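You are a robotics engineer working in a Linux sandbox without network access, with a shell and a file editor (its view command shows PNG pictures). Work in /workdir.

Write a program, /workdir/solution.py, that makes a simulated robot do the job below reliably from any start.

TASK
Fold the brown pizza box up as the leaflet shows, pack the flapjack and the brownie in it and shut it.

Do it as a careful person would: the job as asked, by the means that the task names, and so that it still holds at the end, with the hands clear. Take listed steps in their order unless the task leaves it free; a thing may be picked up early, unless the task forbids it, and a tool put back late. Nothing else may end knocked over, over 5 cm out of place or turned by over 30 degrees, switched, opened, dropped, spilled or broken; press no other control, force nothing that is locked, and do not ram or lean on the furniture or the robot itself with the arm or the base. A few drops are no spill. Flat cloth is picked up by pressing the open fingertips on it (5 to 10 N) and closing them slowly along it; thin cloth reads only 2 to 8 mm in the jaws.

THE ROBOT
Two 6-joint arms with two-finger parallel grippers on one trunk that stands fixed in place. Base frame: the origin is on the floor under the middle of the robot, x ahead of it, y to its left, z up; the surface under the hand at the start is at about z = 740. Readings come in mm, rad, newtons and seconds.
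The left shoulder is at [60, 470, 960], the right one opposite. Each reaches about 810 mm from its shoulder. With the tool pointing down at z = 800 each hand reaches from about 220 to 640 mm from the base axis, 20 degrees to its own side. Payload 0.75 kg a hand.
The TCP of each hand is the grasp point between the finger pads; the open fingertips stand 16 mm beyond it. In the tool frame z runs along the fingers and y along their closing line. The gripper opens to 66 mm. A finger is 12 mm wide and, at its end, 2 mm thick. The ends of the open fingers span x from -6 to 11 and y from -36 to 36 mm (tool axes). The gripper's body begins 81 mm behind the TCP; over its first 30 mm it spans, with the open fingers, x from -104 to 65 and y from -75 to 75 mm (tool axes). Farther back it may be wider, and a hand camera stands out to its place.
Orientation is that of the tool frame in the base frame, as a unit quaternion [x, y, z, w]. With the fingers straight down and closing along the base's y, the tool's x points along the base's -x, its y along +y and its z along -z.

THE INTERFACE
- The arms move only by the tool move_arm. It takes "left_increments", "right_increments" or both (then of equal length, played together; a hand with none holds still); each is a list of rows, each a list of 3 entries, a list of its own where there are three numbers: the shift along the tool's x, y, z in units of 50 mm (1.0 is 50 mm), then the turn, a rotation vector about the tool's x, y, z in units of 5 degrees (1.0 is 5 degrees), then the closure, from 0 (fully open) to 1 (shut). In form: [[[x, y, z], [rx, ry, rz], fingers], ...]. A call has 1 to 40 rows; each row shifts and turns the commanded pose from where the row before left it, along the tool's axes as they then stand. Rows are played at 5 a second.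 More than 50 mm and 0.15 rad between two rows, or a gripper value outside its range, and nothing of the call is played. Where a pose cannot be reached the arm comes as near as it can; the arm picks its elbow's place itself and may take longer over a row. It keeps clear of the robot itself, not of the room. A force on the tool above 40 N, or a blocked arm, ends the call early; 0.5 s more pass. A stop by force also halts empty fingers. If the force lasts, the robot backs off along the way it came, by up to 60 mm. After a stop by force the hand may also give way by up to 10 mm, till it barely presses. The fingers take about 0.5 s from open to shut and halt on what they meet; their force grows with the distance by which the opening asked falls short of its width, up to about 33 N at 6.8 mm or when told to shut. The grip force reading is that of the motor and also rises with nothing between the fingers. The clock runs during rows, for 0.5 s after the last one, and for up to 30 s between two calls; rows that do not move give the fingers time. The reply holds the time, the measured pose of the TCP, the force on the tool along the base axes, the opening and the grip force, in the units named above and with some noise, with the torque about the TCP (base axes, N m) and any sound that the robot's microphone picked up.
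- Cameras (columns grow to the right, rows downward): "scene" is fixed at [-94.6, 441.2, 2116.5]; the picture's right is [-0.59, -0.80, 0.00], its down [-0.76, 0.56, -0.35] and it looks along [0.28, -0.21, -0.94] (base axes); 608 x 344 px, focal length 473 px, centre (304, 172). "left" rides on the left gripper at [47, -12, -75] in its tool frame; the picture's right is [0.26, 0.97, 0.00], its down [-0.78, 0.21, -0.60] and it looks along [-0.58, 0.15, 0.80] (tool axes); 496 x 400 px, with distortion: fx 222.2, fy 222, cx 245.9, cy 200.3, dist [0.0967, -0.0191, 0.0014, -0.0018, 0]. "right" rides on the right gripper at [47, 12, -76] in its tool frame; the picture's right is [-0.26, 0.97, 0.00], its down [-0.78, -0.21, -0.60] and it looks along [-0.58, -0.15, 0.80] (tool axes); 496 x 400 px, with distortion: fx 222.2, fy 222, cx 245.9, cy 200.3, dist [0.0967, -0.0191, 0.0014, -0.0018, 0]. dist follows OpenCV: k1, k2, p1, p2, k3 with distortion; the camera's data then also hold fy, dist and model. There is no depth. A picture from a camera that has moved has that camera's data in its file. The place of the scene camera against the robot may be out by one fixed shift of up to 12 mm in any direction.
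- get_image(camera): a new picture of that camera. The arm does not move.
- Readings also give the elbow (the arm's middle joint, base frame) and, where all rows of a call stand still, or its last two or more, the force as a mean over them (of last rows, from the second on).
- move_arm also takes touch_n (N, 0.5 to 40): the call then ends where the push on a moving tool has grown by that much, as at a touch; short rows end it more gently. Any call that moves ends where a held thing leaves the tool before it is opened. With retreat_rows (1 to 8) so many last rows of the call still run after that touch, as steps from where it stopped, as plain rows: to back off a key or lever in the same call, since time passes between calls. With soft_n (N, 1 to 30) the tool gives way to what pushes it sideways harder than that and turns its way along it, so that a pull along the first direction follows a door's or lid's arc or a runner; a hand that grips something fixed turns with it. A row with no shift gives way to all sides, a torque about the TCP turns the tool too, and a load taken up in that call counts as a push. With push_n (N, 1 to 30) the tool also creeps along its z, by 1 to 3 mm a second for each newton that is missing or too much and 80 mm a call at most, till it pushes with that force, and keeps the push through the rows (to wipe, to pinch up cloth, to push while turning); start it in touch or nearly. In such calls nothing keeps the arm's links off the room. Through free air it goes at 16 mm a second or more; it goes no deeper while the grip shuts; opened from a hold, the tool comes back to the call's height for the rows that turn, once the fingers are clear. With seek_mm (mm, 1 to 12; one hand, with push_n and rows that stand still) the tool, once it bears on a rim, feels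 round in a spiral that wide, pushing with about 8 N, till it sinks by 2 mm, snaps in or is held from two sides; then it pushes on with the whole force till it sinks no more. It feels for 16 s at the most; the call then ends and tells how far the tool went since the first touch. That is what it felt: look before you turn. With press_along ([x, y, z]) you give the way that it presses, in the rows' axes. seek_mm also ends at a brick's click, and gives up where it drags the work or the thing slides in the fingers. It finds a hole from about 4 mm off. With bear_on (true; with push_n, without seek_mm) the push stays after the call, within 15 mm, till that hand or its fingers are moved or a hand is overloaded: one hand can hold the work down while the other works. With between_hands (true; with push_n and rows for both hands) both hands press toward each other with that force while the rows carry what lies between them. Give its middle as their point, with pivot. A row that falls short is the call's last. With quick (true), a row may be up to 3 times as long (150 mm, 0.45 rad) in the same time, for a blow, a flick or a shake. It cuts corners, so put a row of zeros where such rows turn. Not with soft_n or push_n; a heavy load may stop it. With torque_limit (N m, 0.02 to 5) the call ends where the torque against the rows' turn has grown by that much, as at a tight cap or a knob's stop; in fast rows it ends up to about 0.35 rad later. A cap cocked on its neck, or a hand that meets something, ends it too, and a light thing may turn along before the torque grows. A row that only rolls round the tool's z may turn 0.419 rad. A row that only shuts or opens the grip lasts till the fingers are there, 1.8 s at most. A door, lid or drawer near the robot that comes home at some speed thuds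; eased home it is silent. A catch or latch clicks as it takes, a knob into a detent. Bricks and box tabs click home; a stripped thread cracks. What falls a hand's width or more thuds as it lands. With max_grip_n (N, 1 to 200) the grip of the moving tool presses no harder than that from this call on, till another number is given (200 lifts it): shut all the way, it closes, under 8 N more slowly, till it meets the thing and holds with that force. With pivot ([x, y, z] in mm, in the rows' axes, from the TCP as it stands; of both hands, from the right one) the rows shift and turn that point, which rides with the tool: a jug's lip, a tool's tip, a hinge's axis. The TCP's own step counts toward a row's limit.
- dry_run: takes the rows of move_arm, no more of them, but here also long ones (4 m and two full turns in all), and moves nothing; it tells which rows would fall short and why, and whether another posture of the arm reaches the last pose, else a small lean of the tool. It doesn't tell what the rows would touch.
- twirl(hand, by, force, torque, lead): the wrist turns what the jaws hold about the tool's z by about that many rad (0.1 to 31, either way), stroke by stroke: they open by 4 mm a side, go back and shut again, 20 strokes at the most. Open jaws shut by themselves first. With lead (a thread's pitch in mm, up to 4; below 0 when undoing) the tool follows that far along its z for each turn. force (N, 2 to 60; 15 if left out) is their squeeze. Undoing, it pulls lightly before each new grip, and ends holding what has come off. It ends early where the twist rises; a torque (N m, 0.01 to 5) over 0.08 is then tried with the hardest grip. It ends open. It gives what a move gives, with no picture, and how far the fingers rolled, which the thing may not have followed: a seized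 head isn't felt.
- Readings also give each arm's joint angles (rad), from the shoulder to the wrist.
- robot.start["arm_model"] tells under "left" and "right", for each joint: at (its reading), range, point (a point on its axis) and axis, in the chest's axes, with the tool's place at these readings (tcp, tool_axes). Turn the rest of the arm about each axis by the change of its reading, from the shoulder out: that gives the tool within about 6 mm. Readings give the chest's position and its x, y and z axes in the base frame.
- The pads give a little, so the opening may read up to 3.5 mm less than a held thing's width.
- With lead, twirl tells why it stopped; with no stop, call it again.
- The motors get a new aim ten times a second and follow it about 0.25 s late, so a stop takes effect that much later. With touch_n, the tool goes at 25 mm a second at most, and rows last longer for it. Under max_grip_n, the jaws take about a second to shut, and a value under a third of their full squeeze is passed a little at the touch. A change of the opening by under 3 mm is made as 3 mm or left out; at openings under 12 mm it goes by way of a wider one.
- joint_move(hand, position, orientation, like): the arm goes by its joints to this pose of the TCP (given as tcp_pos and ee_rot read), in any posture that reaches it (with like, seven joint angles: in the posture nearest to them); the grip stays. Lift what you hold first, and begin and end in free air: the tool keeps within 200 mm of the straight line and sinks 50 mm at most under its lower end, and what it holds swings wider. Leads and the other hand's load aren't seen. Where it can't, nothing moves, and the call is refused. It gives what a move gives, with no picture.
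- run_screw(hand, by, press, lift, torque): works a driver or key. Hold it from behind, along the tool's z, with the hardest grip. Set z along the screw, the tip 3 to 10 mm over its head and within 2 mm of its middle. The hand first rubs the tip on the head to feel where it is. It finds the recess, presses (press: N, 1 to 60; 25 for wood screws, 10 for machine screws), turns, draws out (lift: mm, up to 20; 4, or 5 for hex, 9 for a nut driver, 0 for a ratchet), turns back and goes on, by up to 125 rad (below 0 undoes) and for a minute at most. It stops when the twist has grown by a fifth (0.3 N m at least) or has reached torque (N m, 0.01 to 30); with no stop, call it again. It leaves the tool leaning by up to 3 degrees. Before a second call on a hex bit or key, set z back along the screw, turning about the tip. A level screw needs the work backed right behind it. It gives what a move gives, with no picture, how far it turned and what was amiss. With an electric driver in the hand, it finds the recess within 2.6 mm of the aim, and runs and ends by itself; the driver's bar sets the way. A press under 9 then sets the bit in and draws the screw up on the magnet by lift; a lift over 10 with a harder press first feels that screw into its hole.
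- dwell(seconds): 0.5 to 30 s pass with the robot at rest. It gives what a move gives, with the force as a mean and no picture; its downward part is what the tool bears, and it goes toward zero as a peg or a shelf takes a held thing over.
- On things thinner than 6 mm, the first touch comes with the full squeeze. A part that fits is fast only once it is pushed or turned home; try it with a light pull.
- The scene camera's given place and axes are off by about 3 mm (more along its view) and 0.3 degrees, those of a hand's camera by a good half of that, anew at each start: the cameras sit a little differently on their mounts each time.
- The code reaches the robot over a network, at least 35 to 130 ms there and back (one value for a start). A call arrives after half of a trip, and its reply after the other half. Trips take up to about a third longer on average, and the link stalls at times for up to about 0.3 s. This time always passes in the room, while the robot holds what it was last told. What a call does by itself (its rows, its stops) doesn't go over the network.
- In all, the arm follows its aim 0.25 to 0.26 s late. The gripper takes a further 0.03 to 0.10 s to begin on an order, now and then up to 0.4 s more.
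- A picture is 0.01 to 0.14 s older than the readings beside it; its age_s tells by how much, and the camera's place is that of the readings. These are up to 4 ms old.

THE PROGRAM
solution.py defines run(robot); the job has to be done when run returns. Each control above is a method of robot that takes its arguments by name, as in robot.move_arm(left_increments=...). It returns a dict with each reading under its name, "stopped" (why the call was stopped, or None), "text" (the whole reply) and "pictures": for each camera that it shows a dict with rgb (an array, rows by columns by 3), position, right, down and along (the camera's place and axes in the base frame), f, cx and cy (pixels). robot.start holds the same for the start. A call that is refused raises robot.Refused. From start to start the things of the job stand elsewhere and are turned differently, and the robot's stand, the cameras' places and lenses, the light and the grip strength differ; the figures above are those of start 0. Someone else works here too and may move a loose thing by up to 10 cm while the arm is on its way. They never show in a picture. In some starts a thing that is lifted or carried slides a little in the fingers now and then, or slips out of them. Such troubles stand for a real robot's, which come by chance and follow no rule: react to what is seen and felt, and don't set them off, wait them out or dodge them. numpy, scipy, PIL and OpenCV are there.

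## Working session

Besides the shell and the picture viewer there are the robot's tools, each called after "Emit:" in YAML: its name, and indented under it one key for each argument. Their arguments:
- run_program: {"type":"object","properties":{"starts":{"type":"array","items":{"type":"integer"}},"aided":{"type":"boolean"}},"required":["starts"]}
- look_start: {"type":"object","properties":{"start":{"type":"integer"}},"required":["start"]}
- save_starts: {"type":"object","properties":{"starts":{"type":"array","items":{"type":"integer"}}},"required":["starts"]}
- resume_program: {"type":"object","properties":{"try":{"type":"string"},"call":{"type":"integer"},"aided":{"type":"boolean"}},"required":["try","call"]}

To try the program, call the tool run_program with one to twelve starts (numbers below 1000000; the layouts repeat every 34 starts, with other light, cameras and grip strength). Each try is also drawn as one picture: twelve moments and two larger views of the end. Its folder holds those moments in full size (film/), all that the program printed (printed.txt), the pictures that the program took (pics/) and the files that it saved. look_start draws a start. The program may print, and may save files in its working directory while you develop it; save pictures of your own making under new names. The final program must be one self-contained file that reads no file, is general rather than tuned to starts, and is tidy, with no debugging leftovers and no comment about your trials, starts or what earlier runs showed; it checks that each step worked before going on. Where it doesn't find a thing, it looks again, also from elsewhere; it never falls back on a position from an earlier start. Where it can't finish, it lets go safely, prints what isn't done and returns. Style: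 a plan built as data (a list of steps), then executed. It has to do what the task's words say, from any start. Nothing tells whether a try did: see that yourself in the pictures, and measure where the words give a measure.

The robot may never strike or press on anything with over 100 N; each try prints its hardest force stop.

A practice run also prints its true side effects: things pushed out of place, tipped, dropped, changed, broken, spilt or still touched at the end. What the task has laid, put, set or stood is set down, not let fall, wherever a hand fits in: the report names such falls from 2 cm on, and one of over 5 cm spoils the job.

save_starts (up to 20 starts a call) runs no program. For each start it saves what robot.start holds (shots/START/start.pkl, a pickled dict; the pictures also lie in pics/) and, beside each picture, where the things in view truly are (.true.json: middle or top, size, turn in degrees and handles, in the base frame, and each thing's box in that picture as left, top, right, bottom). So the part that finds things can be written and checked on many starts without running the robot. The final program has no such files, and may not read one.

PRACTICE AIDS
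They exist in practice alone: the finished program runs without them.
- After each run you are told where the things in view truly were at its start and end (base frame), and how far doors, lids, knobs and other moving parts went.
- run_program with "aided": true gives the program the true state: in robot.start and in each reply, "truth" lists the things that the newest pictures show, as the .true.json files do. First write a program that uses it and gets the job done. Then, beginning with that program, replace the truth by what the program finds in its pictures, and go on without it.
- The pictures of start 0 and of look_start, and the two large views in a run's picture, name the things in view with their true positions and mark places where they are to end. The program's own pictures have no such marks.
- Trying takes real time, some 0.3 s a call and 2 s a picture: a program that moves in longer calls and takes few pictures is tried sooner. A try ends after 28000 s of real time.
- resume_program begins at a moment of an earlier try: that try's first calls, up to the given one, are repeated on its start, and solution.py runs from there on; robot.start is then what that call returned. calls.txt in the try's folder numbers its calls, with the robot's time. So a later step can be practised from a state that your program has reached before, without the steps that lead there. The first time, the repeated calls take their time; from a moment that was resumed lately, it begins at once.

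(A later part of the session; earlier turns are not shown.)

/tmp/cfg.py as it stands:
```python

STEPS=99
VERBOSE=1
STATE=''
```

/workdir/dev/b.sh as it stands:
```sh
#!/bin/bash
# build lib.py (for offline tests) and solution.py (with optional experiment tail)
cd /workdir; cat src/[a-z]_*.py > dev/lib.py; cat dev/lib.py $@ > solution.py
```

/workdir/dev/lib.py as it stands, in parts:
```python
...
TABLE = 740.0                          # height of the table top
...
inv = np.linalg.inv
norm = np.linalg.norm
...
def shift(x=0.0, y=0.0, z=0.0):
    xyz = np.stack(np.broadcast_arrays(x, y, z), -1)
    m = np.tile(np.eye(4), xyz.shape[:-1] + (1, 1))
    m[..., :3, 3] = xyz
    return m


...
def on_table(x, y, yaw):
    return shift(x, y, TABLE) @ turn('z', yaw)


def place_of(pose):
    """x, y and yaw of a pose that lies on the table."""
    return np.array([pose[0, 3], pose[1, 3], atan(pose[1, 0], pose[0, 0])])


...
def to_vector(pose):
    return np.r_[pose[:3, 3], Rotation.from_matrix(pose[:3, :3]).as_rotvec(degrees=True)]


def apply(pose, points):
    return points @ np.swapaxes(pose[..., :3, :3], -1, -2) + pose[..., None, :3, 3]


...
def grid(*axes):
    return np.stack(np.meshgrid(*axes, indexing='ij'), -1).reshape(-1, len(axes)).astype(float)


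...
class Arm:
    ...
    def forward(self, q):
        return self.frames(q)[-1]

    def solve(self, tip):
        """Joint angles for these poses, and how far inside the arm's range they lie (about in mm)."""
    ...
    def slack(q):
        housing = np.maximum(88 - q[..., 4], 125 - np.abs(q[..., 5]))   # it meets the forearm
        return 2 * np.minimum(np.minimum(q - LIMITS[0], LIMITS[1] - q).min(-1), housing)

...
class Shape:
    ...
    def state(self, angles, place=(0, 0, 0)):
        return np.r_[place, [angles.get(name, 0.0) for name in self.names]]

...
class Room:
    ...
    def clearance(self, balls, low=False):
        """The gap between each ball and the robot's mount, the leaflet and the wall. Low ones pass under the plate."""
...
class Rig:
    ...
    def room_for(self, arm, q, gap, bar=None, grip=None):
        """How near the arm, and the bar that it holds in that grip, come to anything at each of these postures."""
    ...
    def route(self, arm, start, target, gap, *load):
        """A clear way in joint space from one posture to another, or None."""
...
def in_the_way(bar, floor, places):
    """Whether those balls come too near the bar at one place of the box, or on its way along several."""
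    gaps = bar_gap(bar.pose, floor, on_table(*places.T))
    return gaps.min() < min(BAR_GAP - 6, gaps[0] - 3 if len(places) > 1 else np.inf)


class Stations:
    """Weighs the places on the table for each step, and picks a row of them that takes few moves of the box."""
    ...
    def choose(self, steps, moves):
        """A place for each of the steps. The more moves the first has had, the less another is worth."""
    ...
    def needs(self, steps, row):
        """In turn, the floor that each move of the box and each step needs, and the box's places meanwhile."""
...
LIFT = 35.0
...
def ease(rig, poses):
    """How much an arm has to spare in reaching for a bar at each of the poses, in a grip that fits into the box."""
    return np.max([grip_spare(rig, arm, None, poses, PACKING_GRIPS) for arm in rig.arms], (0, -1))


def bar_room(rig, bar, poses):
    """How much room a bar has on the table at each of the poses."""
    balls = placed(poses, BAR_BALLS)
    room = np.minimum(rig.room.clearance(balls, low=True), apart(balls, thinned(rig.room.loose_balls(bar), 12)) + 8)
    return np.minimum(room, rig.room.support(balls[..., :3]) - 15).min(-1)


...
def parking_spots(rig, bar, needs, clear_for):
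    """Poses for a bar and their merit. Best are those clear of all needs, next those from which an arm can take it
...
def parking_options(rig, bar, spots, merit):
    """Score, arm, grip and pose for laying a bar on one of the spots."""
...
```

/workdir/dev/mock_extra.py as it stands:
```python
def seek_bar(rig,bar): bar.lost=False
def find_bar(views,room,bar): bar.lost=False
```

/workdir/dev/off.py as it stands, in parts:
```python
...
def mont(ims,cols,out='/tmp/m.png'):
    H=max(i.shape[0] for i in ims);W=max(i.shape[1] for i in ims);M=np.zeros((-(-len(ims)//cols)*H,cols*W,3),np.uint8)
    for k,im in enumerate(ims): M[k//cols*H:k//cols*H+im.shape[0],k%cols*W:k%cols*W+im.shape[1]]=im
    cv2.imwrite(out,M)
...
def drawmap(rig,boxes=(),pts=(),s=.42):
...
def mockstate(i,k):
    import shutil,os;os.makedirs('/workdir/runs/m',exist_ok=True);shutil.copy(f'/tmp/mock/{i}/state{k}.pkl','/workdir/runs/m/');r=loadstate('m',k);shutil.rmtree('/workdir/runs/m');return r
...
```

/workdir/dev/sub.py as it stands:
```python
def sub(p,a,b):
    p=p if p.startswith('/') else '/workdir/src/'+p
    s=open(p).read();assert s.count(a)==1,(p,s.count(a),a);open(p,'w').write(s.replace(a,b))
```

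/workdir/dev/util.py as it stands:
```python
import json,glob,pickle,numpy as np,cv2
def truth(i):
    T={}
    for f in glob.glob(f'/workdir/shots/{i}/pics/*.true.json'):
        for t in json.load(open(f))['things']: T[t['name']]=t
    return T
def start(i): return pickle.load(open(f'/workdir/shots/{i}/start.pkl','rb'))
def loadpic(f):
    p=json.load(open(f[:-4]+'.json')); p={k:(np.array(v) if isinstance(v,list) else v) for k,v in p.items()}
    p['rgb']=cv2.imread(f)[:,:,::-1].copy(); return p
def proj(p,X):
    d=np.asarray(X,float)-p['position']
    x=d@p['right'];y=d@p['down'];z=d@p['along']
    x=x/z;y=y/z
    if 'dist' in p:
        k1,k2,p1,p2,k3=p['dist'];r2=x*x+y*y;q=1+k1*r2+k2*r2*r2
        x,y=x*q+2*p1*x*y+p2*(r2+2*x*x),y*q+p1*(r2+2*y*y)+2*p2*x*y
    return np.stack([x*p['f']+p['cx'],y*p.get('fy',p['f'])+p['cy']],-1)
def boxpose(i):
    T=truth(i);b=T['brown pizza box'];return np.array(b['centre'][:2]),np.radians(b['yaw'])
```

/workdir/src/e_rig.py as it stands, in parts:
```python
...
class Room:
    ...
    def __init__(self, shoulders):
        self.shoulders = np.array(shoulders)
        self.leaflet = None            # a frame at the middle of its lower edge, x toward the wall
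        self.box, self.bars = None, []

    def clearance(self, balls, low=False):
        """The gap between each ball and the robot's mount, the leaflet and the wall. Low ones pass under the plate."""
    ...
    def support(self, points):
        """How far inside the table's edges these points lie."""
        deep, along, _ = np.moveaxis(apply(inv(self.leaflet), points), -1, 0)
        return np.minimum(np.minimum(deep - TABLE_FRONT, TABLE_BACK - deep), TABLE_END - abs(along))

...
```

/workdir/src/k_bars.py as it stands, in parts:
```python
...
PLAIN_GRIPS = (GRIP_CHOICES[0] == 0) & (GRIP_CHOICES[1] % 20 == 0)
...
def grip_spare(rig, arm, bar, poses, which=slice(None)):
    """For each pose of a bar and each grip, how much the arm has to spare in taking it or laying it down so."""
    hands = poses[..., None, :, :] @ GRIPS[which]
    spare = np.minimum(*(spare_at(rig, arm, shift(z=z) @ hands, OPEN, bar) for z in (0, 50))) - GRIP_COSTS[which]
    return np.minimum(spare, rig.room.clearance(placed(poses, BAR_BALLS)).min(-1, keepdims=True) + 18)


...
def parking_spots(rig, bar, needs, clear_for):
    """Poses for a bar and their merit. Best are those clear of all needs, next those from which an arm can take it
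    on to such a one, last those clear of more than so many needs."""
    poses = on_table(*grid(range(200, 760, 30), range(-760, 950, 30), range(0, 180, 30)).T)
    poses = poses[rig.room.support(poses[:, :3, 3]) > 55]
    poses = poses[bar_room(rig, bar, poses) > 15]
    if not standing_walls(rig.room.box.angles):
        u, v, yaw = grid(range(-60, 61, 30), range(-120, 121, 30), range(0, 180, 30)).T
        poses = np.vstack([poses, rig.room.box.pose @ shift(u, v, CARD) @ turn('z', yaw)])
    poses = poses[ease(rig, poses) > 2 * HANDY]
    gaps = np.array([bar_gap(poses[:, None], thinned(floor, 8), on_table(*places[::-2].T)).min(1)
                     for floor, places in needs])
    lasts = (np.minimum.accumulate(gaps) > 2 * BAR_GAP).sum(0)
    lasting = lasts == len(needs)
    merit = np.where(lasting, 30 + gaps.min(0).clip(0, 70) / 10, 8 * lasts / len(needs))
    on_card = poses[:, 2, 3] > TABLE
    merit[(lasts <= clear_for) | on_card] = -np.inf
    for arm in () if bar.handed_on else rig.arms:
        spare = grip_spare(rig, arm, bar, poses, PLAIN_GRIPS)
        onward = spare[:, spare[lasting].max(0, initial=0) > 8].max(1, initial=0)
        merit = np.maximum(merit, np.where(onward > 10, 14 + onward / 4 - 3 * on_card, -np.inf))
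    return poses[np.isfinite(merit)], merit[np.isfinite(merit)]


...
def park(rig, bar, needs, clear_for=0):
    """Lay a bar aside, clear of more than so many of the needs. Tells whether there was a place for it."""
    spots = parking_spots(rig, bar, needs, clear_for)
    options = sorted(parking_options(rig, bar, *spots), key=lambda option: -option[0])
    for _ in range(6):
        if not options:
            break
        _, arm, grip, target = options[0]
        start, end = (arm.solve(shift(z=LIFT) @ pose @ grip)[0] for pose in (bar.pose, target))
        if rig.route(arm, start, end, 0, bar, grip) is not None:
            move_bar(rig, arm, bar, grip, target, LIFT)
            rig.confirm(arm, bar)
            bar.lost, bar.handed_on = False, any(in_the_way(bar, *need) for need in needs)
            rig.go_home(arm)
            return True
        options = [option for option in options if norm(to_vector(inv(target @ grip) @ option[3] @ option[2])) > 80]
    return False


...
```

```bash
cd /workdir; cat dev/mock.py | head -150; cat dev/mockall.sh; cat dev/dbgpark.py; cat dev/tail.py
```

```text
"""mock.py layout... : run solution.py (development build) on an ideal kinematic robot"""
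import sys,os,runpy,time,pickle,util,numpy as np
os.makedirs('/tmp/mock',exist_ok=True)
src=open(os.environ.get('SRC','/workdir/solution.py')).read()
for i in map(int,sys.argv[1:]):
    os.makedirs(f'/tmp/mock/{i}',exist_ok=True);os.chdir(f'/tmp/mock/{i}')
    G={'__name__':'sol'};import types;m=types.ModuleType('sol');sys.modules['sol']=m;G=m.__dict__
    tail=src.index('# ======================================================== development only')
    exec(src[:tail],G)
    class Mock:
        start=util.start(i%34);t=0;soft=False;rows=0
        def reply(s):
            r={'stopped':None,'text':'heard: click' if s.click else '','time_s':s.t}
            for a in s.rig.arms:
                p=a.forward(a.goal)@G['inv'](G['TIP'])
                r.update({a.name+'_tcp_pos':p[:3,3],a.name+'_ee_rot':G['Rotation'].from_matrix(p[:3,:3]).as_quat(),a.name+'_grip_width':max(a.gap,51 if s.soft else 1.8) if a.gap==0 else a.gap,a.name+'_wrist_force':[0,0,0],a.name+'_grasp_force':0})
            return r
        click=False
        def move_arm(s,max_grip_n=None,**kw):
            if max_grip_n: s.soft=max_grip_n<10
            n={len(v) for k,v in kw.items() if 'incr' in k};assert len(n)==1;n=n.pop();assert 1<=n<=40
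            for k,v in kw.items():
                if 'incr' in k:
                    for sh,ro,g in v: assert np.linalg.norm(sh)<=1 and np.linalg.norm(ro)*5<=8.59 and 0<=g<=1
            s.t+=n/5+.5;return s.reply()
        def dwell(s,seconds): s.t+=seconds;return s.reply()
        def get_image(s,camera): return {'pictures':{camera:s.start['pictures'][camera]}}
    M=Mock()
    def survey(rig,_):
        M.rig=rig;l,b,bars=pickle.load(open('/workdir/dev/rooms.pkl','rb'))[i%34]
        for a in sorted(rig.arms,key=lambda a:-a.tip[2,3]): rig.go_home(a)
        rig.room.leaflet=l;rig.room.box=G['Thing'](G['BOX'],b);rig.room.bars=[G['Bar'](n) for n in G['TINTS']];[rig.room.put(b,p) for b,p in zip(rig.room.bars,bars)]
    rnd=np.random.default_rng(i)
    def inspect(rig,guesses,focus=(0,0),*a,**k):
        box=rig.room.box;rig.look_over(G['apply'](box.pose,np.array([[*focus,0]]))[0])
        box.expect_angles(guesses[0],1)
        if guesses==[{}]: box.expect_place(box.state[:3]+rnd.normal(size=3)*[3,3,1],1,1)
    G['survey']=survey;G['inspect']=inspect;G['Rig'].confirm=lambda *a,**k:None
    if os.path.exists('/workdir/dev/mock_extra.py'): exec(open('/workdir/dev/mock_extra.py').read(),G)
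    exec(src[tail:],G);G['VERBOSE']=0
    t=time.time();G['run'](M);G['LOG'].close()
    L=open('log.txt').read()
    print(i,'FAIL' if 'FAILED' in L else 'done',f'cpu {time.time()-t:.0f} robot {M.t:.0f}s calls {G["P"].calls}',*(f'{k} {L.count("  "+k+" ")}' for k in('slide','park','nudge','TROUBLE')),flush=True)
    for l in [l for l in L.splitlines() if 'TROUBLE' in l][:1]: print('    ',l[:150])
    if 'Error' in L: print('    ',L[L.index('FAILED'):][-300:])
#!/bin/bash
# mockall.sh layouts... : two at a time, results in /tmp/mockall.txt
cd /workdir; : > /tmp/mockall.txt
printf '%s\n' "$@" | OMP_NUM_THREADS=1 OPENBLAS_NUM_THREADS=1 xargs -P2 -n1 sh -c './py dev/mock.py $0 >> /tmp/mockall.txt 2>&1'
from off import *
ims=[]
for spec in sys.argv[1:]:
    i,k=map(int,spec.split(':'))
    import os
    rig,plan=mockstate(i,k)
    for b in rig.room.bars: b.parking=PARKING
    st=Stations(rig);t=time.time();row=st.choose(plan,0);needs=st.needs(plan,row)
    print(i,'row',[tuple(map(int,p)) for n,p in enumerate(row) if n==0 or not np.allclose(p,row[n-1])],f'{time.time()-t:.0f}s')
    pts=[(apply(on_table(*p),f[:,:3]),(200,200,120)) for f,pl in needs for p in pl[::3]]
    pts+=[(apply(on_table(*p),f[:,:3]),(0,160,0)) for f,pl in needs[:2] for p in pl[::3]]
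    for b in rig.room.bars:
        cl=[n for n,need in enumerate(needs) if in_the_way(b,*need)]
        print('  bar',b.state[:3],'clash',cl,'pick',[int(grip_spare(rig,a,b,b.pose).max()) for a in rig.arms],'ease',int(ease(rig,b.pose)))
        if cl:
            t=time.time();op=sorted(parking_options(rig,b,*parking_spots(rig,b,needs,cl[0])),key=lambda o:-o[0]);print('   options',len(op),f'{time.time()-t:.1f}s')
            for s,arm,grip,target in op[:8]:
                t=time.time();a,e=(arm.solve(shift(z=LIFT)@p@grip)[0] for p in (b.pose,target))
                r=rig.route(arm,a,e,0,b,grip) is not None
                print(f'    {s:.0f}',arm.name,place_of(target),r,f'{time.time()-t:.1f}s')
                if r: break
            if op: pts.append((np.array([o[3][:3,3] for o in op]),(255,0,255)))
    ims.append(drawmap(rig,pts=pts,s=.45))
mont(ims,2)


# ======================================================== development only
import pickle, base64, time, traceback, io
np.set_printoptions(precision=0, suppress=True, linewidth=200)
LOG = open('log.txt', 'w')
REF = {'': (0, 0), 'right side': (86.5, 0), 'left side': (-86.5, 0), 'back wall': (0, 91.5), 'front wall': (0, -91.5)}
SHORT = {'right side': 'RS', 'left side': 'LS', 'right back ear': 'rb', 'left back ear': 'lb', 'right front ear': 'rf', 'left front ear': 'lf', 'front wall': 'FW', 'wall top': 'WT', 'inner wall': 'IW', 'back wall': 'BW', 'lid': 'LID', 'lid flap': 'FL', 'right lid wing': 'rw', 'left lid wing': 'lw'}
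MINE = {'right wall': 'RS', 'left wall': 'LS', 'flap': 'FL', 'right wing': 'rw', 'left wing': 'lw'}
class Proxy:
    def __init__(s, robot, calls=0):
        s.robot, s.calls, s.last, s.start, s.truth, s.old = robot, calls, robot.start, robot.start, None, {}
        s.known, s.place, s.said = [], np.full(3, np.nan), []
    def __getattr__(s, name):
        def call(**kw):
            s.calls += 1
            reply = getattr(s.robot, name)(**kw)
            s.last = {**s.last, **reply}
            if reply.get('truth'):
                s.truth = reply['truth']; place = true_place_now()
                if np.isfinite(place).all(): s.place = place
                s.truth = list({x['name']: x for x in s.known + reply['truth']}.values()); s.known = s.truth
            if reply.get('stopped'): log('  STOPPED', reply['stopped'])
            for line in reply.get('text', '').splitlines():
                if not line.startswith(('time', 'left_', 'right_', 'chest', 'stopped in', 'left joints allow', 'right joints allow')) and name != 'get_image' and line.strip() and line not in s.said: log('  >', line[:200]); s.said += [line] * ('heard' not in line)
            return reply
        return call
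P = None
def log(*a): print(f"[{P.calls} {P.last['time_s']:.0f}s]", *a, file=LOG, flush=True)
def true_place(): return P.place
def true_place_now():
    t = {x['name'][16:]: x for x in P.truth or [] if x['name'].startswith('brown pizza box')}
    A = np.array([REF[k] for k in REF if k in t]); B = np.array([t[k].get('pivot', t[k]['centre'])[:2] for k in REF if k in t])
    if len(A) < 2: return np.full(3, np.nan)
    a = A - A.mean(0); b = B - B.mean(0); ang = atan((a[:, 0] * b[:, 1] - a[:, 1] * b[:, 0]).sum(), (a * b).sum())
    return np.r_[B.mean(0) - turn('z', ang)[:2, :2] @ A.mean(0), ang]
def true_angles():
    t = {x['name'][16:]: x for x in P.truth or [] if x['name'].startswith('brown pizza box')}
    return {SHORT[k]: t[k]['now'] for k in SHORT if k in t}
def changes():
    now = true_angles(); now.update(zip(('x', 'y', 'yaw'), true_place()))
    for x in P.truth or []:
        if x['name'] in ('flapjack', 'brownie'): now.update({x['name'][0] + k: v for k, v in zip(('x', 'y', 'z', 'yaw', 'tilt'), [*x['centre'], x['yaw'], x['tilt']])})
        if x['name'] == 'brown pizza box': now['tilt'] = x['tilt']
    out = {k: v for k, v in now.items() if abs(v - P.old.get(k, 0)) > 1.5}
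    P.old.update(out)
    return ' '.join(f'{k}={v:.0f}' for k, v in out.items())
def belief(rig):
    b = rig.room.box; t = true_angles(); mine = {MINE.get(k) or SHORT.get(k): v for k, v in b.angles.items()}
    if not t: return f'{b.state[:3]} ' + ' '.join(f'{k}={v:.0f}' for k, v in mine.items() if k and abs(v) > 3)
    return f'err {b.state[:3] - true_place()} ' + ' '.join(f'{k}:{mine[k]:.0f}/{v:.0f}' for k, v in t.items() if abs(mine[k] - v) > 2.5)
def wrap_fn(owner, name, before=None, after=None):
    f = getattr(owner, name) if owner else globals()[name]
    def g(*a, **k):
        if before: before(*a, **k)
        try: r = f(*a, **k)
        except Trouble as t:
            if not getattr(t, 'logged', 0): log(f'  TROUBLE in {name}: {t}', changes()); t.logged = 1
            raise
        if after: after(r, *a, **k)
        return r
    setattr(owner, name, g) if owner else globals().__setitem__(name, g)
def force(arm): return np.array(P.last[arm.name + '_wrist_force'])
def after_play(r, h, beat, *a, **k):
    if VERBOSE: log(f'   {h.arm.name[0]} {beat} lag{h.lag} F{h.frame[:3, :3].T @ force(h.arm)} w{h.arm.width:.0f}', f'H{a[0].lag} {h.frame[:3, :3].T @ force(a[0].arm)}' if a and beat in ('flick', 'tuck', 'roll') else '', changes())
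wrap_fn(Hand, 'play', after=after_play)
wrap_fn(Hand, 'come')
wrap_fn(Hand, 'hold_down', after=lambda r, h, *a, **k: VERBOSE and log(f'   held F{force(h.arm)} load{h.arm.load}', changes()))
wrap_fn(Crease, 'finger', after=lambda r, s, h: VERBOSE and log(f'    finger {np.array(r)} F{force(h.arm)}', changes()))
wrap_fn(Rig, 'confirm', after=lambda r, rig, arm, thing: VERBOSE and log(f'   {arm.name[0]} confirm', belief(rig) if thing.shape is BOX else thing.state[:3], changes()))
wrap_fn(Rig, 'withdraw')
def before_sync(a):
    if hasattr(a, 'sent'):
        v = to_vector(inv(a.sent) @ a.command(a.q))
        if norm(v[:3]) > 9: log('   sync', a.name, v)
wrap_fn(Arm, 'sync', before=before_sync)
wrap_fn(None, 'inspect', after=lambda r, rig, *a: log('  inspect', belief(rig), '|', changes()))
wrap_fn(None, 'seek_bar', after=lambda r, rig, bar, *a: log('  seek_bar', bar.state[:3], changes()))
wrap_fn(None, 'seek_box', before=lambda *a: log('  seek_box'))
wrap_fn(None, 'park', after=lambda r, rig, bar, *s: log('  park at' if r else '  cannot-park', bar.state[:3], bar.handed_on, changes()))
wrap_fn(None, 'nudge', after=lambda r, rig, bar: r and log('  nudge to', bar.state[:3], changes()))
wrap_fn(None, 'take_bar', after=lambda r, rig, arm, *a: log(f'  took w{arm.width} f{P.last[arm.name + "_grasp_force"]}', changes()))
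wrap_fn(None, 'lay_bar', after=lambda r, rig, arm, *a: log('  laid', changes()))
wrap_fn(Slide, 'along', before=lambda s, rig, path: log('  slide', path[0], '->', path[-1]), after=lambda r, s, rig, path: log('  slid to', rig.room.box.state[:3], changes()))
wrap_fn(None, 'prepare', after=lambda c, rig, st, steps: log(f'  cast {c.arm.name} spare {c.spare:.0f} at', rig.room.box.state[:3]))
for cls in (Crease, Ear, RaiseFront, RollFront, RaiseLid, Shut, Pack): wrap_fn(cls, 'perform')
def dump(rig, plan):
    def thing(t): return dict(vars(t), shape=t.shape is BOX)
    return dict(calls=P.calls, arms=[dict(vars(a)) for a in rig.arms], leaflet=rig.room.leaflet, box=thing(rig.room.box), bars=[thing(b) for b in rig.room.bars], left=len(plan), old=P.old)
def restore(d):
    def thing(v, t): vars(t).update({k: x for k, x in v.items() if k != 'shape'}); return t
    rig = Rig.__new__(Rig); rig.robot, rig.heard, rig.arms = P, '', []
    for v in d['arms']:
        a = Arm.__new__(Arm); vars(a).update(v); rig.arms.append(a)
    rig.room = Room([a.shoulder for a in rig.arms]); rig.room.leaflet = d['leaflet']; rig.room.box = thing(d['box'], Thing(BOX, (0, 0, 0)))
    rig.room.bars = [thing(b, Bar(n)) for b, n in zip(d['bars'], TINTS)]; P.old = d['old']
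    return rig, make_plan(*([Bar('flapjack'), Bar('brownie')] + rig.room.bars)[-2:])[-d['left']:]
def run(robot):
    global P
    d = pickle.loads(base64.b64decode(STATE)) if STATE else None
    P = Proxy(robot, d['calls'] if d else 0)
    try:
        if d: rig, plan = restore(d)
        else:
            rig = Rig(P); survey(rig, [Bar(n) for n in TINTS]); plan = make_plan(*rig.room.bars)
            log('survey', belief(rig), [b.state[:3] for b in rig.room.bars], changes())
        stations = Stations(rig)
        for _ in range(STEPS):
            if not plan: log('ALL DONE'); break
            pickle.dump(dump(rig, plan), open(f'state{15 - len(plan)}.pkl', 'wb'))
            log(f'== {15 - len(plan)} {plan[0].title}')
            carry_out(rig, stations, plan); plan.pop(0)
        pickle.dump(dump(rig, plan), open(f'state{15 - len(plan)}.pkl', 'wb'))
    except Exception:
        print('FAILED', traceback.format_exc()[-700:], file=LOG, flush=True)
    P.get_image(camera='scene'); log('end', changes())
```

```bash
cd /workdir; cat dev/off.py; cat dev/go.py; ls /tmp/mock/9 2>/dev/null; cat dev/sm.sh
```

```text
"""offline helpers"""
import sys,time,pickle,glob,json;sys.path.insert(0,'/workdir/dev')
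import util,flatfit
from lib import *
np.set_printoptions(precision=1,suppress=True,linewidth=200)
class R: pass
def true_place(i): return place_of(flatfit.true_box(list(util.truth(i%34).values())))
def mkbars(places):
    bars=[Bar(k) for k in TINTS]
    for b,p in zip(bars,places): b.state[:3]=p;b.lost=False
    return bars
def oldbar(v,k):
    t=Bar(list(TINTS)[k]);vars(t).update({k:x for k,x in v.items() if k!='shape'});return t
def load(run):
    r=R();r.start=pickle.load(open(run+'/start.pkl','rb'));rig=Rig(r);arms={a.name:a for a in rig.arms}
    return rig,[View(p,arms.get(n)) for p,n,q in pickle.load(open(run+'/views.pkl','rb'))]
def overlay(view,shape,state,pose=None,s=1):
    pose=view.pose if pose is None else pose
    im=cv2.resize(view.rgb.astype(np.uint8)[:,:,::-1],None,fx=s,fy=s,interpolation=cv2.INTER_CUBIC)
    pts,owner,out,tg=match_outline(view,shape,state,pose,3)
    u=view.project(apply(shape.parts(state)[owner],pts[:,None])[:,0],pose)
    for p,t in zip(u,tg):
        ok=np.isfinite(t[0]) and norm(t-p)<1.3
        cv2.circle(im,(int((p[0]+.5)*s),int((p[1]+.5)*s)),1 if s>1 else 0,(0,255,0) if ok else (0,0,255),-1)
    return im
def mont(ims,cols,out='/tmp/m.png'):
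    H=max(i.shape[0] for i in ims);W=max(i.shape[1] for i in ims);M=np.zeros((-(-len(ims)//cols)*H,cols*W,3),np.uint8)
    for k,im in enumerate(ims): M[k//cols*H:k//cols*H+im.shape[0],k%cols*W:k%cols*W+im.shape[1]]=im
    cv2.imwrite(out,M)
def loadcal(run):
    rig,views=load(run);c,p=pickle.load(open(run+'/cal.pkl','rb'))
    for a,(o,cam,s) in zip(rig.arms,c): a.offset,a.camera,a.seat=o,cam,s
    rig.room.box=Thing(BOX,p);return rig,views
RUNS=sorted(r[:-8] for r in glob.glob('runs/04[56]_start*/cal.pkl'))
def loadroom(run):
    rig,views=loadcal(run);l,e,b,bars=pickle.load(open(run+'/room.pkl','rb'));rig.room.leaflet=l;rig.room.bars=mkbars(bars);return rig,views
def truthrig(i):
    r=R();r.start=util.start(i);rig=Rig(r);l,b,bars=pickle.load(open('/workdir/dev/rooms.pkl','rb'))[i]
    rig.room.leaflet=l;rig.room.box=Thing(BOX,b);rig.room.bars=mkbars(bars)
    for a in rig.arms: a.q=a.goal=rig.home(a);a.tip=a.forward(a.q)
    return rig
def loadstate(run,k):
    d=pickle.load(open(sorted(glob.glob(f'/workdir/runs/{run}*'),key=len)[0]+f'/state{k}.pkl','rb'))
    def thing(v):
        t=Thing(BOX if v['shape'] else BAR,(0,0,0));vars(t).update({k:x for k,x in v.items() if k!='shape'});return t
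    rig=Rig.__new__(Rig);rig.heard,rig.arms='',[]
    for v in d['arms']:
        a=Arm.__new__(Arm);vars(a).update(v);rig.arms.append(a)
    rig.room=Room([a.shoulder for a in rig.arms]);rig.room.leaflet=d['leaflet'];rig.room.box=thing(d['box'])
    bars=[oldbar(b,k) for k,b in enumerate(d['bars'])];rig.room.bars=bars[:d.get('loose',2)]
    return rig,make_plan(*([Bar('flapjack'),Bar('brownie')]+bars)[-2:])[-d['left']:]
def pic(run,n,rig):
    f=glob.glob(f'/workdir/runs/{run}*/pics/{n:03d}_*.png')[0];name=f[:-4].split('_')[-1]
    return View(util.loadpic(f),{a.name:a for a in rig.arms}.get(name))
def drawmap(rig,boxes=(),pts=(),s=.42):
    "top view: x up, y left"
    im=np.full((int(1000*s),int(1500*s),3),255,np.uint8)
    def px(p): p=np.atleast_2d(p);return np.round(np.c_[(900-p[:,1])*s,(950-p[:,0])*s]).astype(np.int32)
    def poly(T,P,c,fill=False):
        q=px(apply(T,with_column(np.array(P,float),0)))
        cv2.fillPoly(im,[q],c) if fill else cv2.polylines(im,[q],True,c,1)
    L=rig.room.leaflet;poly(L,[(-450,-650),(250,-650),(250,650),(-450,650)],(225,225,225),1);poly(L,[(0,-210),(190,-210),(190,210),(0,210)],(200,120,0),1)
    poly(np.eye(4),[(175,-900),(175,900)],(0,0,0))
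    for a in rig.arms: cv2.circle(im,tuple(map(int,px(a.shoulder)[0])),int(600*s),(150,150,150),1)
    for p,c in pts:
        for q in px(p): cv2.circle(im,tuple(map(int,q)),1,c,-1)
    for k,(st,c) in enumerate(list(boxes)+[(rig.room.box.state,(0,90,160))]):
        for part,pan in zip(BOX.parts(st),BOX.panels.values()): poly(part,pan.outline,c)
    for b in rig.room.bars: poly(b.pose,BAR.panels['bar'].outline,(0,0,200),1)
    return im
def mockstate(i,k):
    import shutil,os;os.makedirs('/workdir/runs/m',exist_ok=True);shutil.copy(f'/tmp/mock/{i}/state{k}.pkl','/workdir/runs/m/');r=loadstate('m',k);shutil.rmtree('/workdir/runs/m');return r
def picfile(run,call):
    d=sorted(glob.glob(f'/workdir/runs/{run}*'),key=len)[0];calls=[int(l.split()[0]) for l in open(d+'/calls.txt') if 'get_image' in l]
    files=sorted(glob.glob(d+'/pics/*.png'),key=lambda f:int(f.split('/')[-1].split('_')[0]))
    return files[-(len(calls)-calls.index(call))]
def picc(run,call,rig):
    f=picfile(run,call);return View(util.loadpic(f),{a.name:a for a in rig.arms}.get(f[:-4].split('_')[-1]))
"""go.py [steps] [verbose] [run_dir step] : build a development solution.py"""
import sys,subprocess,base64,pickle,glob
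steps=int(sys.argv[1]) if len(sys.argv)>1 else 99
verbose=int(sys.argv[2]) if len(sys.argv)>2 else 1
state=''
if len(sys.argv)>4:
    d=sorted(glob.glob(f'/workdir/runs/{sys.argv[3]}*'),key=len)[0];raw=open(f'{d}/state{sys.argv[4]}.pkl','rb').read();state=base64.b64encode(raw).decode()
    print('resume',d.split('/')[-1],'call',pickle.loads(raw)['calls'])
extra=open(sys.argv[5]).read() if len(sys.argv)>5 else ''
open('/tmp/cfg.py','w').write(f'\nSTEPS={steps}\nVERBOSE={verbose}\nSTATE={state!r}\n'+extra)
subprocess.run(['/workdir/dev/b.sh','dev/tail.py','/tmp/cfg.py'])
log.txt
state0.pkl
state1.pkl
state10.pkl
state11.pkl
state12.pkl
state13.pkl
state14.pkl
state15.pkl
state2.pkl
state3.pkl
state4.pkl
state5.pkl
state6.pkl
state7.pkl
state8.pkl
state9.pkl
#!/bin/bash
# sm.sh run-prefix : only the notable lines of the logs
cd /workdir; for d in $(ls -d runs/$1 2>/dev/null || ls -d runs/$1*); do echo "## $d"; sed 's/  */ /g; s/\. / /g; s/\.\]/]/g; s/\[ /[/g; s/-0 /0 /g; s/-0\]/0]/g; s/ (the readings are.*//; s/the force on the tool passed its limit/force/' $d/log.txt | awk '/== /{h=$0;n++} /TROUBLE|STOPPED|seek_box|nudge|heard: [^c]|Error|Trouble|ALL DONE/{if(h)print h;h="";print} /inspect/{c[n]++; if(c[n]>0) last=$0} / slide /{s++} / park /{p++} END{print last; print "slides",s,"parks",p}' | cut -c1-${W:-150} | head -${2:-30}; done
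```

```bash
cd /workdir; dev/b.sh; ./py dev/mock.py 2>/dev/null; grep -v "^\[[0-9]* [0-9]*s\]    " /tmp/mock/9/log.txt | cut -c1-160 | head -40; ls /tmp/mock/9 -la | head -8; ./py dev/dbgpark.py 9:0 9:1
```

```text
[2 6s] survey [258. 273.  63.]  [array([ 265.,  -37., -150.]), array([439., -45., -52.])] 
[2 6s] == 0 fold up the right wall
[2 6s]   seek_bar [ 265.  -37. -150.] 
[2 6s]   seek_bar [439. -45. -52.] 
[7 16s]   took w51 f0 
[12 22s]   laid 
[13 26s]   park at [ 320.   20. -120.] True 
[18 35s]   took w51 f0 
[23 44s]   laid 
[24 48s]   park at [ 650.  320. -120.] True 
[29 57s]   took w51 f0 
[34 64s]   laid 
[35 68s]   park at [410.  20. -60.] True 
[40 78s]   took w51 f0 
[45 87s]   laid 
[46 90s]   park at [ 500. -190. -120.] True 
[46 90s]   cannot-park [ 500. -190. -120.] True 
[46 90s]   cannot-park [ 500. -190. -120.] True 
[46 90s]   cannot-park [ 500. -190. -120.] True 
[46 90s]   slide [258. 273.  63.] -> [380. 150.  55.]
[50 103s]   slid to [380. 150.  55.] 
[54 111s]   inspect [378. 151.  54.]  | 
[54 111s]   cannot-park [ 500. -190. -120.] True 
[54 111s]   cast left spare 13 at [378. 151.  54.]
[75 165s]   inspect [378. 151.  54.] RS=89 rb=-30 rf=-30 | 
[75 165s] == 1 fold up the left wall
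[75 165s]   cannot-park [ 500. -190. -120.] True 
[75 165s]   TROUBLE in prepare: a bar is in the way 
[78 169s]   inspect [380. 154.  53.] RS=89 rb=-30 rf=-30 | 
[78 169s]   cannot-park [ 500. -190. -120.] True 
[78 169s]   TROUBLE in prepare: a bar is in the way 
[81 173s]   inspect [381. 155.  53.] RS=89 rb=-30 rf=-30 | 
[81 173s]   cannot-park [ 500. -190. -120.] True 
[81 173s]   TROUBLE in prepare: a bar is in the way 
[84 177s]   inspect [378. 149.  54.] RS=89 rb=-30 rf=-30 | 
[84 177s]   cannot-park [ 500. -190. -120.] True 
[84 177s]   TROUBLE in prepare: a bar is in the way 
[87 182s]   inspect [378. 156.  55.] RS=89 rb=-30 rf=-30 | 
FAILED Traceback (most recent call last):
  File "<string>", line 110, in run
total 140
drwxr-xr-x  2 agent agent 4096 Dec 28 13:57 .
drwxr-xr-x 36 agent agent 4096 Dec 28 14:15 ..
-rw-r--r--  1 agent agent 1853 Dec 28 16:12 log.txt
-rw-r--r--  1 agent agent 7014 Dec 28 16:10 state0.pkl
-rw-r--r--  1 agent agent 7000 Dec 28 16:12 state1.pkl
-rw-r--r--  1 agent agent 7001 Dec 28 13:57 state10.pkl
-rw-r--r--  1 agent agent 7001 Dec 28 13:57 state11.pkl
9 row [(460, 90, 47), (500, -60, -24), (420, 0, 23), (460, -60, -24), (660, 150, 95), (320, 30, 7)] 46s
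  bar [ 265.  -37. -150.] clash [2, 16, 17, 18, 19, 20] pick [19, 23] ease 23
   options 273 1.0s
    27 left [200. 770.  90.] False 5.1s
    27 left [200. 770.  60.] False 5.6s
    27 left [200. 770.  30.] False 5.2s
    27 left [200. 770.  60.] False 5.2s
    27 left [200. 770.  90.] False 5.3s
    27 left [200. 770.  60.] False 5.0s
    26 left [200. 800.  60.] False 5.2s
    26 left [200. 800.  60.] False 5.3s
  bar [439. -45. -52.] clash [0, 1, 2, 3, 4, 6, 7, 8, 9, 11, 13, 14, 16, 17, 18, 19, 20] pick [-40, 24] ease 24
   options 108 1.0s
    20 right [410.  20. -60.] True 0.0s
9 row [(480, -90, -2), (400, 0, 21), (380, -30, 5), (640, 120, 93), (320, 30, 5)] 40s
  bar [ 650.  320. -120.] clash [] pick [16, -381] ease 16
  bar [ 500. -190. -120.] clash [0, 1, 2, 4, 5, 6, 7] pick [-41, 25] ease 25
   options 0 0.2s
```

View /tmp/m.png

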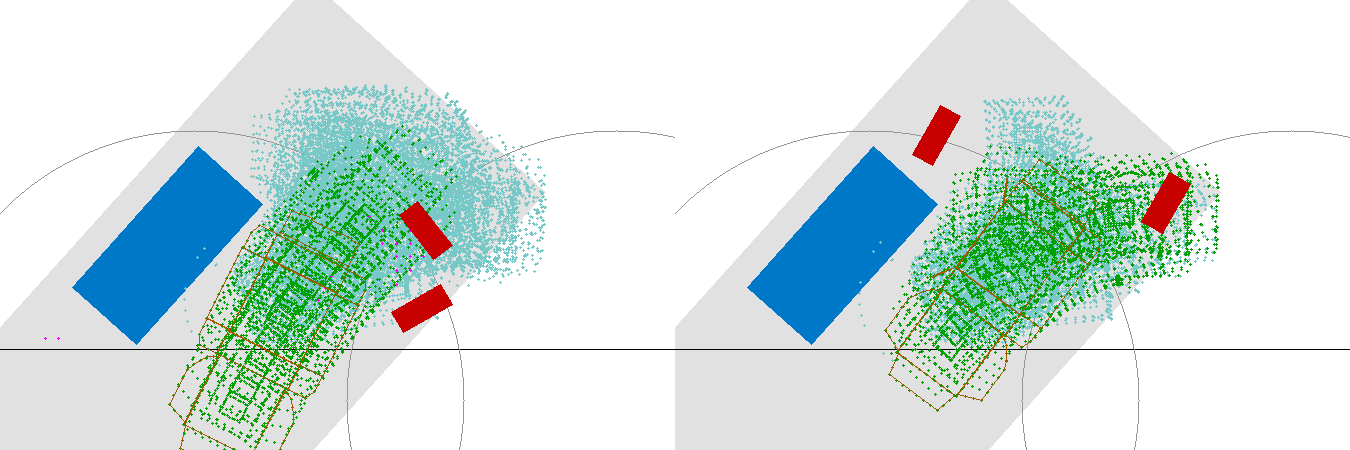

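```bash
cd /workdir; cat > /tmp/t.py <<'E'
from off import *
rig,plan=mockstate(9,0)
st=Stations(rig);row=st.choose(plan,0);needs=st.needs(plan,row)
b=rig.room.bars[0]
spots,merit=parking_spots(rig,b,needs,2)
print(len(spots),[ (place_of(s).round(),round(m)) for s,m in zip(spots,merit) if m>=30])
op=sorted(parking_options(rig,b,spots,merit),key=lambda o:-o[0])
for s,arm,grip,target in op[:3]:
    a,e=(arm.solve(shift(z=LIFT)@p@grip)[0] for p in (b.pose,target))
    print(a,e,arm.slack(a),arm.slack(e),rig.room_for(arm,np.array([a,e]),0,b,grip))
    P=np.linspace(a,e,12)
    print(rig.room_for(arm,P,0,b,grip))
    balls=arm.balls(e,0);print(rig.room.clearance(balls).round())
    for up in (20,50,80,120,200):
        q,sl=arm.solve(shift(z=up)@arm.forward(e));print(up,q,sl,rig.room_for(arm,q[None],0,b,grip))
print(rig.room.leaflet)
E
./py /tmp/t.py
```

```text
252 [(array([200., 770.,  30.]), 37), (array([200., 770.,  60.]), 37), (array([200., 770.,  90.]), 37), (array([200., 800.,  60.]), 37)]
[-67.9  31.5  79.3   0.   69.2  -7.9] [  65.8   -3.1  144.9    0.    38.3 -114.2] 77.06765806978186 22.52398455283391 [17. 17.]
[  17.    23.4   34.1   35.1  -13.1  -89.8 -169.5 -207.8 -182.9 -122.5  -48.6   17. ]
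[ 87.  82.  73.  63.  88.  87.  85.  83.  59.  86.  49.  17.  43.  70.  49.  17.  45.  32.  59.  59.  57.  62.  62. 184. 153. 121.  90.  74.  42.  50.  58. -95. -19.  58. 134. 210.]
20 [  65.8   -6.3  144.3    0.    42.  -114.2] 29.991140683566655 [21.8]
50 [  65.8  -10.6  142.9    0.    47.7 -114.2] 41.444768572661374 [21.8]
80 [  65.8  -14.4  140.9    0.    53.5 -114.2] 53.06997122432017 [21.8]
120 [  65.8  -18.6  137.3    0.    61.3 -114.2] 53.364171858057034 [21.8]
200 [  65.8  -24.1  127.4    0.    76.7 -114.2] 22.5524276984913 [21.8]
[-67.9  31.5  79.3   0.   69.2  -7.9] [ 65.8  -2.8 144.3   0.   38.5 -84.2] 77.06765806978186 23.025076797531852 [17.  18.9]
[  17.    24.2   34.3   35.1  -13.8  -81.4 -170.9 -221.  -177.3 -126.1  -45.8   18.9]
[ 87.  83.  76.  68.  88.  86.  84.  82.  37.  72.  62.  31.  32.  67.  50.  19.  31.  27.  90.  97.  61.  64.  64. 183. 152. 121.  90.  72.  43.  51.  59. -95. -19.  58. 134. 210.]
20 [ 65.8  -5.9 143.7   0.   42.2 -84.2] 30.438460873012872 [19.1]
50 [ 65.8 -10.2 142.3   0.   47.9 -84.2] 41.81511837851093 [19.1]
80 [ 65.8 -14.  140.3   0.   53.7 -84.2] 53.370511760661614 [19.1]
120 [ 65.8 -18.2 136.8   0.   61.4 -84.2] 62.472210904567646 [19.1]
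200 [ 65.8 -23.6 126.8   0.   76.8 -84.2] 81.68796550608889 [19.1]
[-67.9  31.5  79.3   0.   69.2  -7.9] [ 65.7  -2.5 143.8   0.   38.8 -54.3] 77.06765806978186 23.50259925559172 [17.  18.2]
[  17.    23.8   34.    34.5  -17.5  -82.8 -156.7 -217.3 -168.6 -121.8  -46.7   18.2]
[ 88.  85.  80.  75.  87.  85.  81.  76.  27.  61.  77.  59.  35.  58.  56.  38.  27.  30.  58.  47.  63.  63.  63. 183. 151. 120.  90.  70.  43.  51.  59. -95. -19.  58. 134. 211.]
20 [ 65.7  -5.6 143.1   0.   42.4 -54.3] 30.865806237662724 [18.2]
50 [ 65.7  -9.8 141.7   0.   48.1 -54.3] 42.17059382852996 [18.2]
80 [ 65.7 -13.6 139.8   0.   53.8 -54.3] 53.66072771903819 [18.2]
120 [ 65.7 -17.8 136.2   0.   61.5 -54.3] 63.515608732415046 [18.2]
200 [ 65.7 -23.2 126.3   0.   76.8 -54.3] 83.31131377166295 [18.2]
[[  0.7  -0.7   0.  341.4]
 [  0.7   0.7   0.  458.3]
 [  0.    0.    1.  740. ]
 [  0.    0.    0.    1. ]]
```

```bash
cd /workdir; cat > /tmp/t.py <<'E'
from sub import sub
sub('k_bars.py','''    """Poses for a bar and their merit. Best are those clear of all needs, next those from which an arm can take it
    on to such a one, last those clear of more than so many needs."""''','''    """Poses for a bar and their merit. Best are those clear of all needs, and those of use are clear of more than
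    so many. For less than that, a pose also counts if an arm can take the bar on from it to one of these."""''')
sub('k_bars.py','''    poses = poses[rig.room.support(poses[:, :3, 3]) > 55]
''','''    poses = poses[(rig.room.support(poses[:, :3, 3]) > 55) & (cdist(poses[:, :3, 3], rig.room.cut_off).min(1) > 90)]
''')
sub('k_bars.py','''    lasting = lasts == len(needs)
    merit = np.where(lasting, 30 + gaps.min(0).clip(0, 70) / 10, 8 * lasts / len(needs))
    on_card = poses[:, 2, 3] > TABLE
    merit[(lasts <= clear_for) | on_card] = -np.inf
    for arm in () if bar.handed_on else rig.arms:
        spare = grip_spare(rig, arm, bar, poses, PLAIN_GRIPS)
        onward = spare[:, spare[lasting].max(0, initial=0) > 8].max(1, initial=0)
        merit = np.maximum(merit, np.where(onward > 10, 14 + onward / 4 - 3 * on_card, -np.inf))
''','''    merit = direct = np.where(lasts == len(needs), 30 + gaps.min(0).clip(0, 70) / 10, 8 * lasts / len(needs))
    on_card = poses[:, 2, 3] > TABLE
    direct[(lasts <= clear_for) | on_card] = -np.inf
    for arm in () if bar.handed_on else rig.arms:
        spare = grip_spare(rig, arm, bar, poses, PLAIN_GRIPS)
        onward = np.where(spare > 8, direct[:, None], -np.inf).max(0, initial=-np.inf)
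        merit = np.maximum(merit, np.where(spare > 10, onward + spare / 4, -np.inf).max(1) - 21 - 3 * on_card)
''')
sub('k_bars.py','''    spots = parking_spots(rig, bar, needs, clear_for)
    options = sorted(parking_options(rig, bar, *spots), key=lambda option: -option[0])
    for _ in range(6):
        if not options:
            break
        _, arm, grip, target = options[0]
''','''    for _ in range(6):
        options = list(parking_options(rig, bar, *parking_spots(rig, bar, needs, clear_for)))
        if not options:
            break
        _, arm, grip, target = max(options, key=lambda option: option[0])
''')
sub('k_bars.py','''            bar.lost, bar.handed_on = False, any(in_the_way(bar, *need) for need in needs)
''','''            bar.lost = False
            bar.handed_on = bar.height > 0 or any(in_the_way(bar, *need) for need in needs[:clear_for + 1])
''')
sub('k_bars.py','''        options = [option for option in options if norm(to_vector(inv(target @ grip) @ option[3] @ option[2])) > 80]
''','''        rig.room.cut_off.append(target[:3, 3])
''')
sub('e_rig.py','''        self.box, self.bars = None, []
''','''        self.box, self.bars = None, []
        self.cut_off = [np.zeros(3)]   # places on the table to which no way was found
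''')
E
./py /tmp/t.py; sed -n '/^def park/,/^def pushed/p' src/k_bars.py; cat dev/mock_extra.py
```

```text
def parking_spots(rig, bar, needs, clear_for):
    """Poses for a bar and their merit. Best are those clear of all needs, and those of use are clear of more than
    so many. For less than that, a pose also counts if an arm can take the bar on from it to one of these."""
    poses = on_table(*grid(range(200, 760, 30), range(-760, 950, 30), range(0, 180, 30)).T)
    poses = poses[(rig.room.support(poses[:, :3, 3]) > 55) & (cdist(poses[:, :3, 3], rig.room.cut_off).min(1) > 90)]
    poses = poses[bar_room(rig, bar, poses) > 15]
    if not standing_walls(rig.room.box.angles):
        u, v, yaw = grid(range(-60, 61, 30), range(-120, 121, 30), range(0, 180, 30)).T
        poses = np.vstack([poses, rig.room.box.pose @ shift(u, v, CARD) @ turn('z', yaw)])
    poses = poses[ease(rig, poses) > 2 * HANDY]
    gaps = np.array([bar_gap(poses[:, None], thinned(floor, 8), on_table(*places[::-2].T)).min(1)
                     for floor, places in needs])
    lasts = (np.minimum.accumulate(gaps) > 2 * BAR_GAP).sum(0)
    merit = direct = np.where(lasts == len(needs), 30 + gaps.min(0).clip(0, 70) / 10, 8 * lasts / len(needs))
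    on_card = poses[:, 2, 3] > TABLE
    direct[(lasts <= clear_for) | on_card] = -np.inf
    for arm in () if bar.handed_on else rig.arms:
        spare = grip_spare(rig, arm, bar, poses, PLAIN_GRIPS)
        onward = np.where(spare > 8, direct[:, None], -np.inf).max(0, initial=-np.inf)
        merit = np.maximum(merit, np.where(spare > 10, onward + spare / 4, -np.inf).max(1) - 21 - 3 * on_card)
    return poses[np.isfinite(merit)], merit[np.isfinite(merit)]


def parking_options(rig, bar, spots, merit):
    """Score, arm, grip and pose for laying a bar on one of the spots."""
    for arm in rig.arms:
        pick = grip_spare(rig, arm, bar, bar.pose)
        for k, about in itertools.product(np.flatnonzero(pick > 0), (0, 180)):
            targets = spots @ turn('z', about)
            spare = np.minimum(grip_spare(rig, arm, bar, targets, [k])[:, 0], pick[k])
            far = norm((targets - bar.pose)[:, :3, 3], axis=1)
            turned = abs(wrap(atan(targets[:, 1, 0], targets[:, 0, 0]) - bar.state[2]))
            scores = merit - far / 120 - turned / 60 - np.maximum(14 - spare, 0) ** 2 / 20
            scores[(spare < 2) | (far + turned < 25)] = -np.inf
            best = np.argsort(-scores)[:6]
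            yield from ((scores[n], arm, GRIPS[k], targets[n]) for n in best if scores[n] > -np.inf)


def park(rig, bar, needs, clear_for=0):
    """Lay a bar aside, clear of more than so many of the needs. Tells whether there was a place for it."""
    for _ in range(6):
        options = list(parking_options(rig, bar, *parking_spots(rig, bar, needs, clear_for)))
        if not options:
            break
        _, arm, grip, target = max(options, key=lambda option: option[0])
        start, end = (arm.solve(shift(z=LIFT) @ pose @ grip)[0] for pose in (bar.pose, target))
        if rig.route(arm, start, end, 0, bar, grip) is not None:
            move_bar(rig, arm, bar, grip, target, LIFT)
            rig.confirm(arm, bar)
            bar.lost = False
            bar.handed_on = bar.height > 0 or any(in_the_way(bar, *need) for need in needs[:clear_for + 1])
            rig.go_home(arm)
            return True
        rig.room.cut_off.append(target[:3, 3])
    return False


def pushed(contact, far):
def seek_bar(rig,bar): bar.lost=False
def find_bar(views,room,bar): bar.lost=False
```

```bash
cd /workdir; python3 dev/go.py 99 1; cp solution.py /tmp/mocksrc.py; SRC=/tmp/mocksrc.py timeout 570 dev/mockall.sh 9 23 25 27 31 32 1 4; grep -v "^[a-z]" /tmp/mockall.txt; grep -E "park|slide|nudge|TROUBLE" /tmp/mock/9/log.txt | cut -c1-120 | head -30
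```

```text
9 FAIL cpu 69 robot 72s calls 37 slide 0 park 2 nudge 0 TROUBLE 4
     [24 53s]   TROUBLE in prepare: a bar is in the way 
23 done cpu 98 robot 1165s calls 403 slide 7 park 3 nudge 0 TROUBLE 0
25 done cpu 95 robot 1116s calls 391 slide 6 park 2 nudge 1 TROUBLE 0
27 done cpu 93 robot 1199s calls 416 slide 9 park 2 nudge 0 TROUBLE 0
31 done cpu 89 robot 1058s calls 373 slide 5 park 2 nudge 0 TROUBLE 0
32 done cpu 82 robot 1072s calls 393 slide 7 park 2 nudge 0 TROUBLE 0
1 done cpu 89 robot 1066s calls 376 slide 6 park 1 nudge 1 TROUBLE 0
4 done cpu 105 robot 1176s calls 422 slide 9 park 3 nudge 0 TROUBLE 0
[2 6s]   cannot-park [ 265.  -37. -150.] False 
[2 6s]   cannot-park [ 265.  -37. -150.] False 
[2 6s]   cannot-park [ 265.  -37. -150.] False 
[2 6s]   cannot-park [ 265.  -37. -150.] False 
[13 26s]   park at [410.  20. -60.] True 
[13 26s]   cannot-park [ 265.  -37. -150.] False 
[24 53s]   park at [650. 290. -60.] False 
[24 53s]   cannot-park [ 265.  -37. -150.] False 
[24 53s]   TROUBLE in prepare: a bar is in the way 
[27 58s]   cannot-park [ 265.  -37. -150.] False 
[27 58s]   TROUBLE in prepare: a bar is in the way 
[30 63s]   cannot-park [ 265.  -37. -150.] False 
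[30 63s]   TROUBLE in prepare: a bar is in the way 
[33 67s]   cannot-park [ 265.  -37. -150.] False 
[33 67s]   TROUBLE in prepare: a bar is in the way 
```

```bash
cd /workdir; dev/b.sh; cat > /tmp/t.py <<'E'
from off import *
rig,plan=mockstate(9,0)
st=Stations(rig);ims=[]
for pos in (None,(650,290,-60)):
    if pos: rig.room.bars[1].state[:3]=pos;rig.room.bars[1].parking=12;rig.room.bars[0].parking=6*81
    row=st.choose(plan,0);needs=st.needs(plan,row)
    print([tuple(map(int,p)) for n,p in enumerate(row) if n==0 or not np.allclose(p,row[n-1])],[n for n,p in enumerate(row) if n==0 or not np.allclose(p,row[n-1])])
    b=rig.room.bars[0];cl=[n for n,need in enumerate(needs) if in_the_way(b,*need)];print(cl)
    for _ in range(6):
        spots,merit=parking_spots(rig,b,needs,cl[0])
        op=sorted(parking_options(rig,b,spots,merit),key=lambda o:-o[0]);print(len(spots),len(op))
        if not op: break
        s,arm,grip,target=op[0];a,e=(arm.solve(shift(z=LIFT)@p@grip)[0] for p in (b.pose,target))
        ok=rig.route(arm,a,e,0,b,grip) is not None;print(s,arm.name,place_of(target),ok)
        if ok: break
        rig.room.cut_off.append(target[:3,3])
    pts=[(apply(on_table(*p),f[:,:3]),(200,200,120)) for f,pl in needs for p in pl[::3]]
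    pts+=[(apply(on_table(*p),f[:,:3]),(0,160,0)) for f,pl in needs[:cl[0]+1] for p in pl[::3]]
    allsp=on_table(*grid(range(200, 760, 30), range(-760, 950, 30), range(0, 180, 30)).T)
    allsp=allsp[rig.room.support(allsp[:,:3,3])>55];allsp=allsp[bar_room(rig,b,allsp)>15];allsp=allsp[ease(rig,allsp)>12]
    pts.append((allsp[:,:3,3],(255,0,255)))
    ims.append(drawmap(rig,pts=pts,s=.5))
mont(ims,2)
E
./py /tmp/t.py
```

```text
[(460, 90, 47), (500, -60, -24), (420, 0, 23), (460, -60, -24), (660, 150, 95), (320, 30, 7)] [0, 1, 3, 7, 8, 11]
[2, 16, 17, 18, 19, 20]
252 273
27.43361407403294 left [200. 770.  90.] False
0 0
[(460, -30, 39), (380, -30, 15), (400, 0, 23), (380, -30, 7), (660, 60, 87), (320, 30, 7)] [0, 2, 4, 6, 8, 11]
[0, 1, 2, 3, 4, 5, 9, 10, 11, 16, 17, 18, 19, 20]
0 0
```

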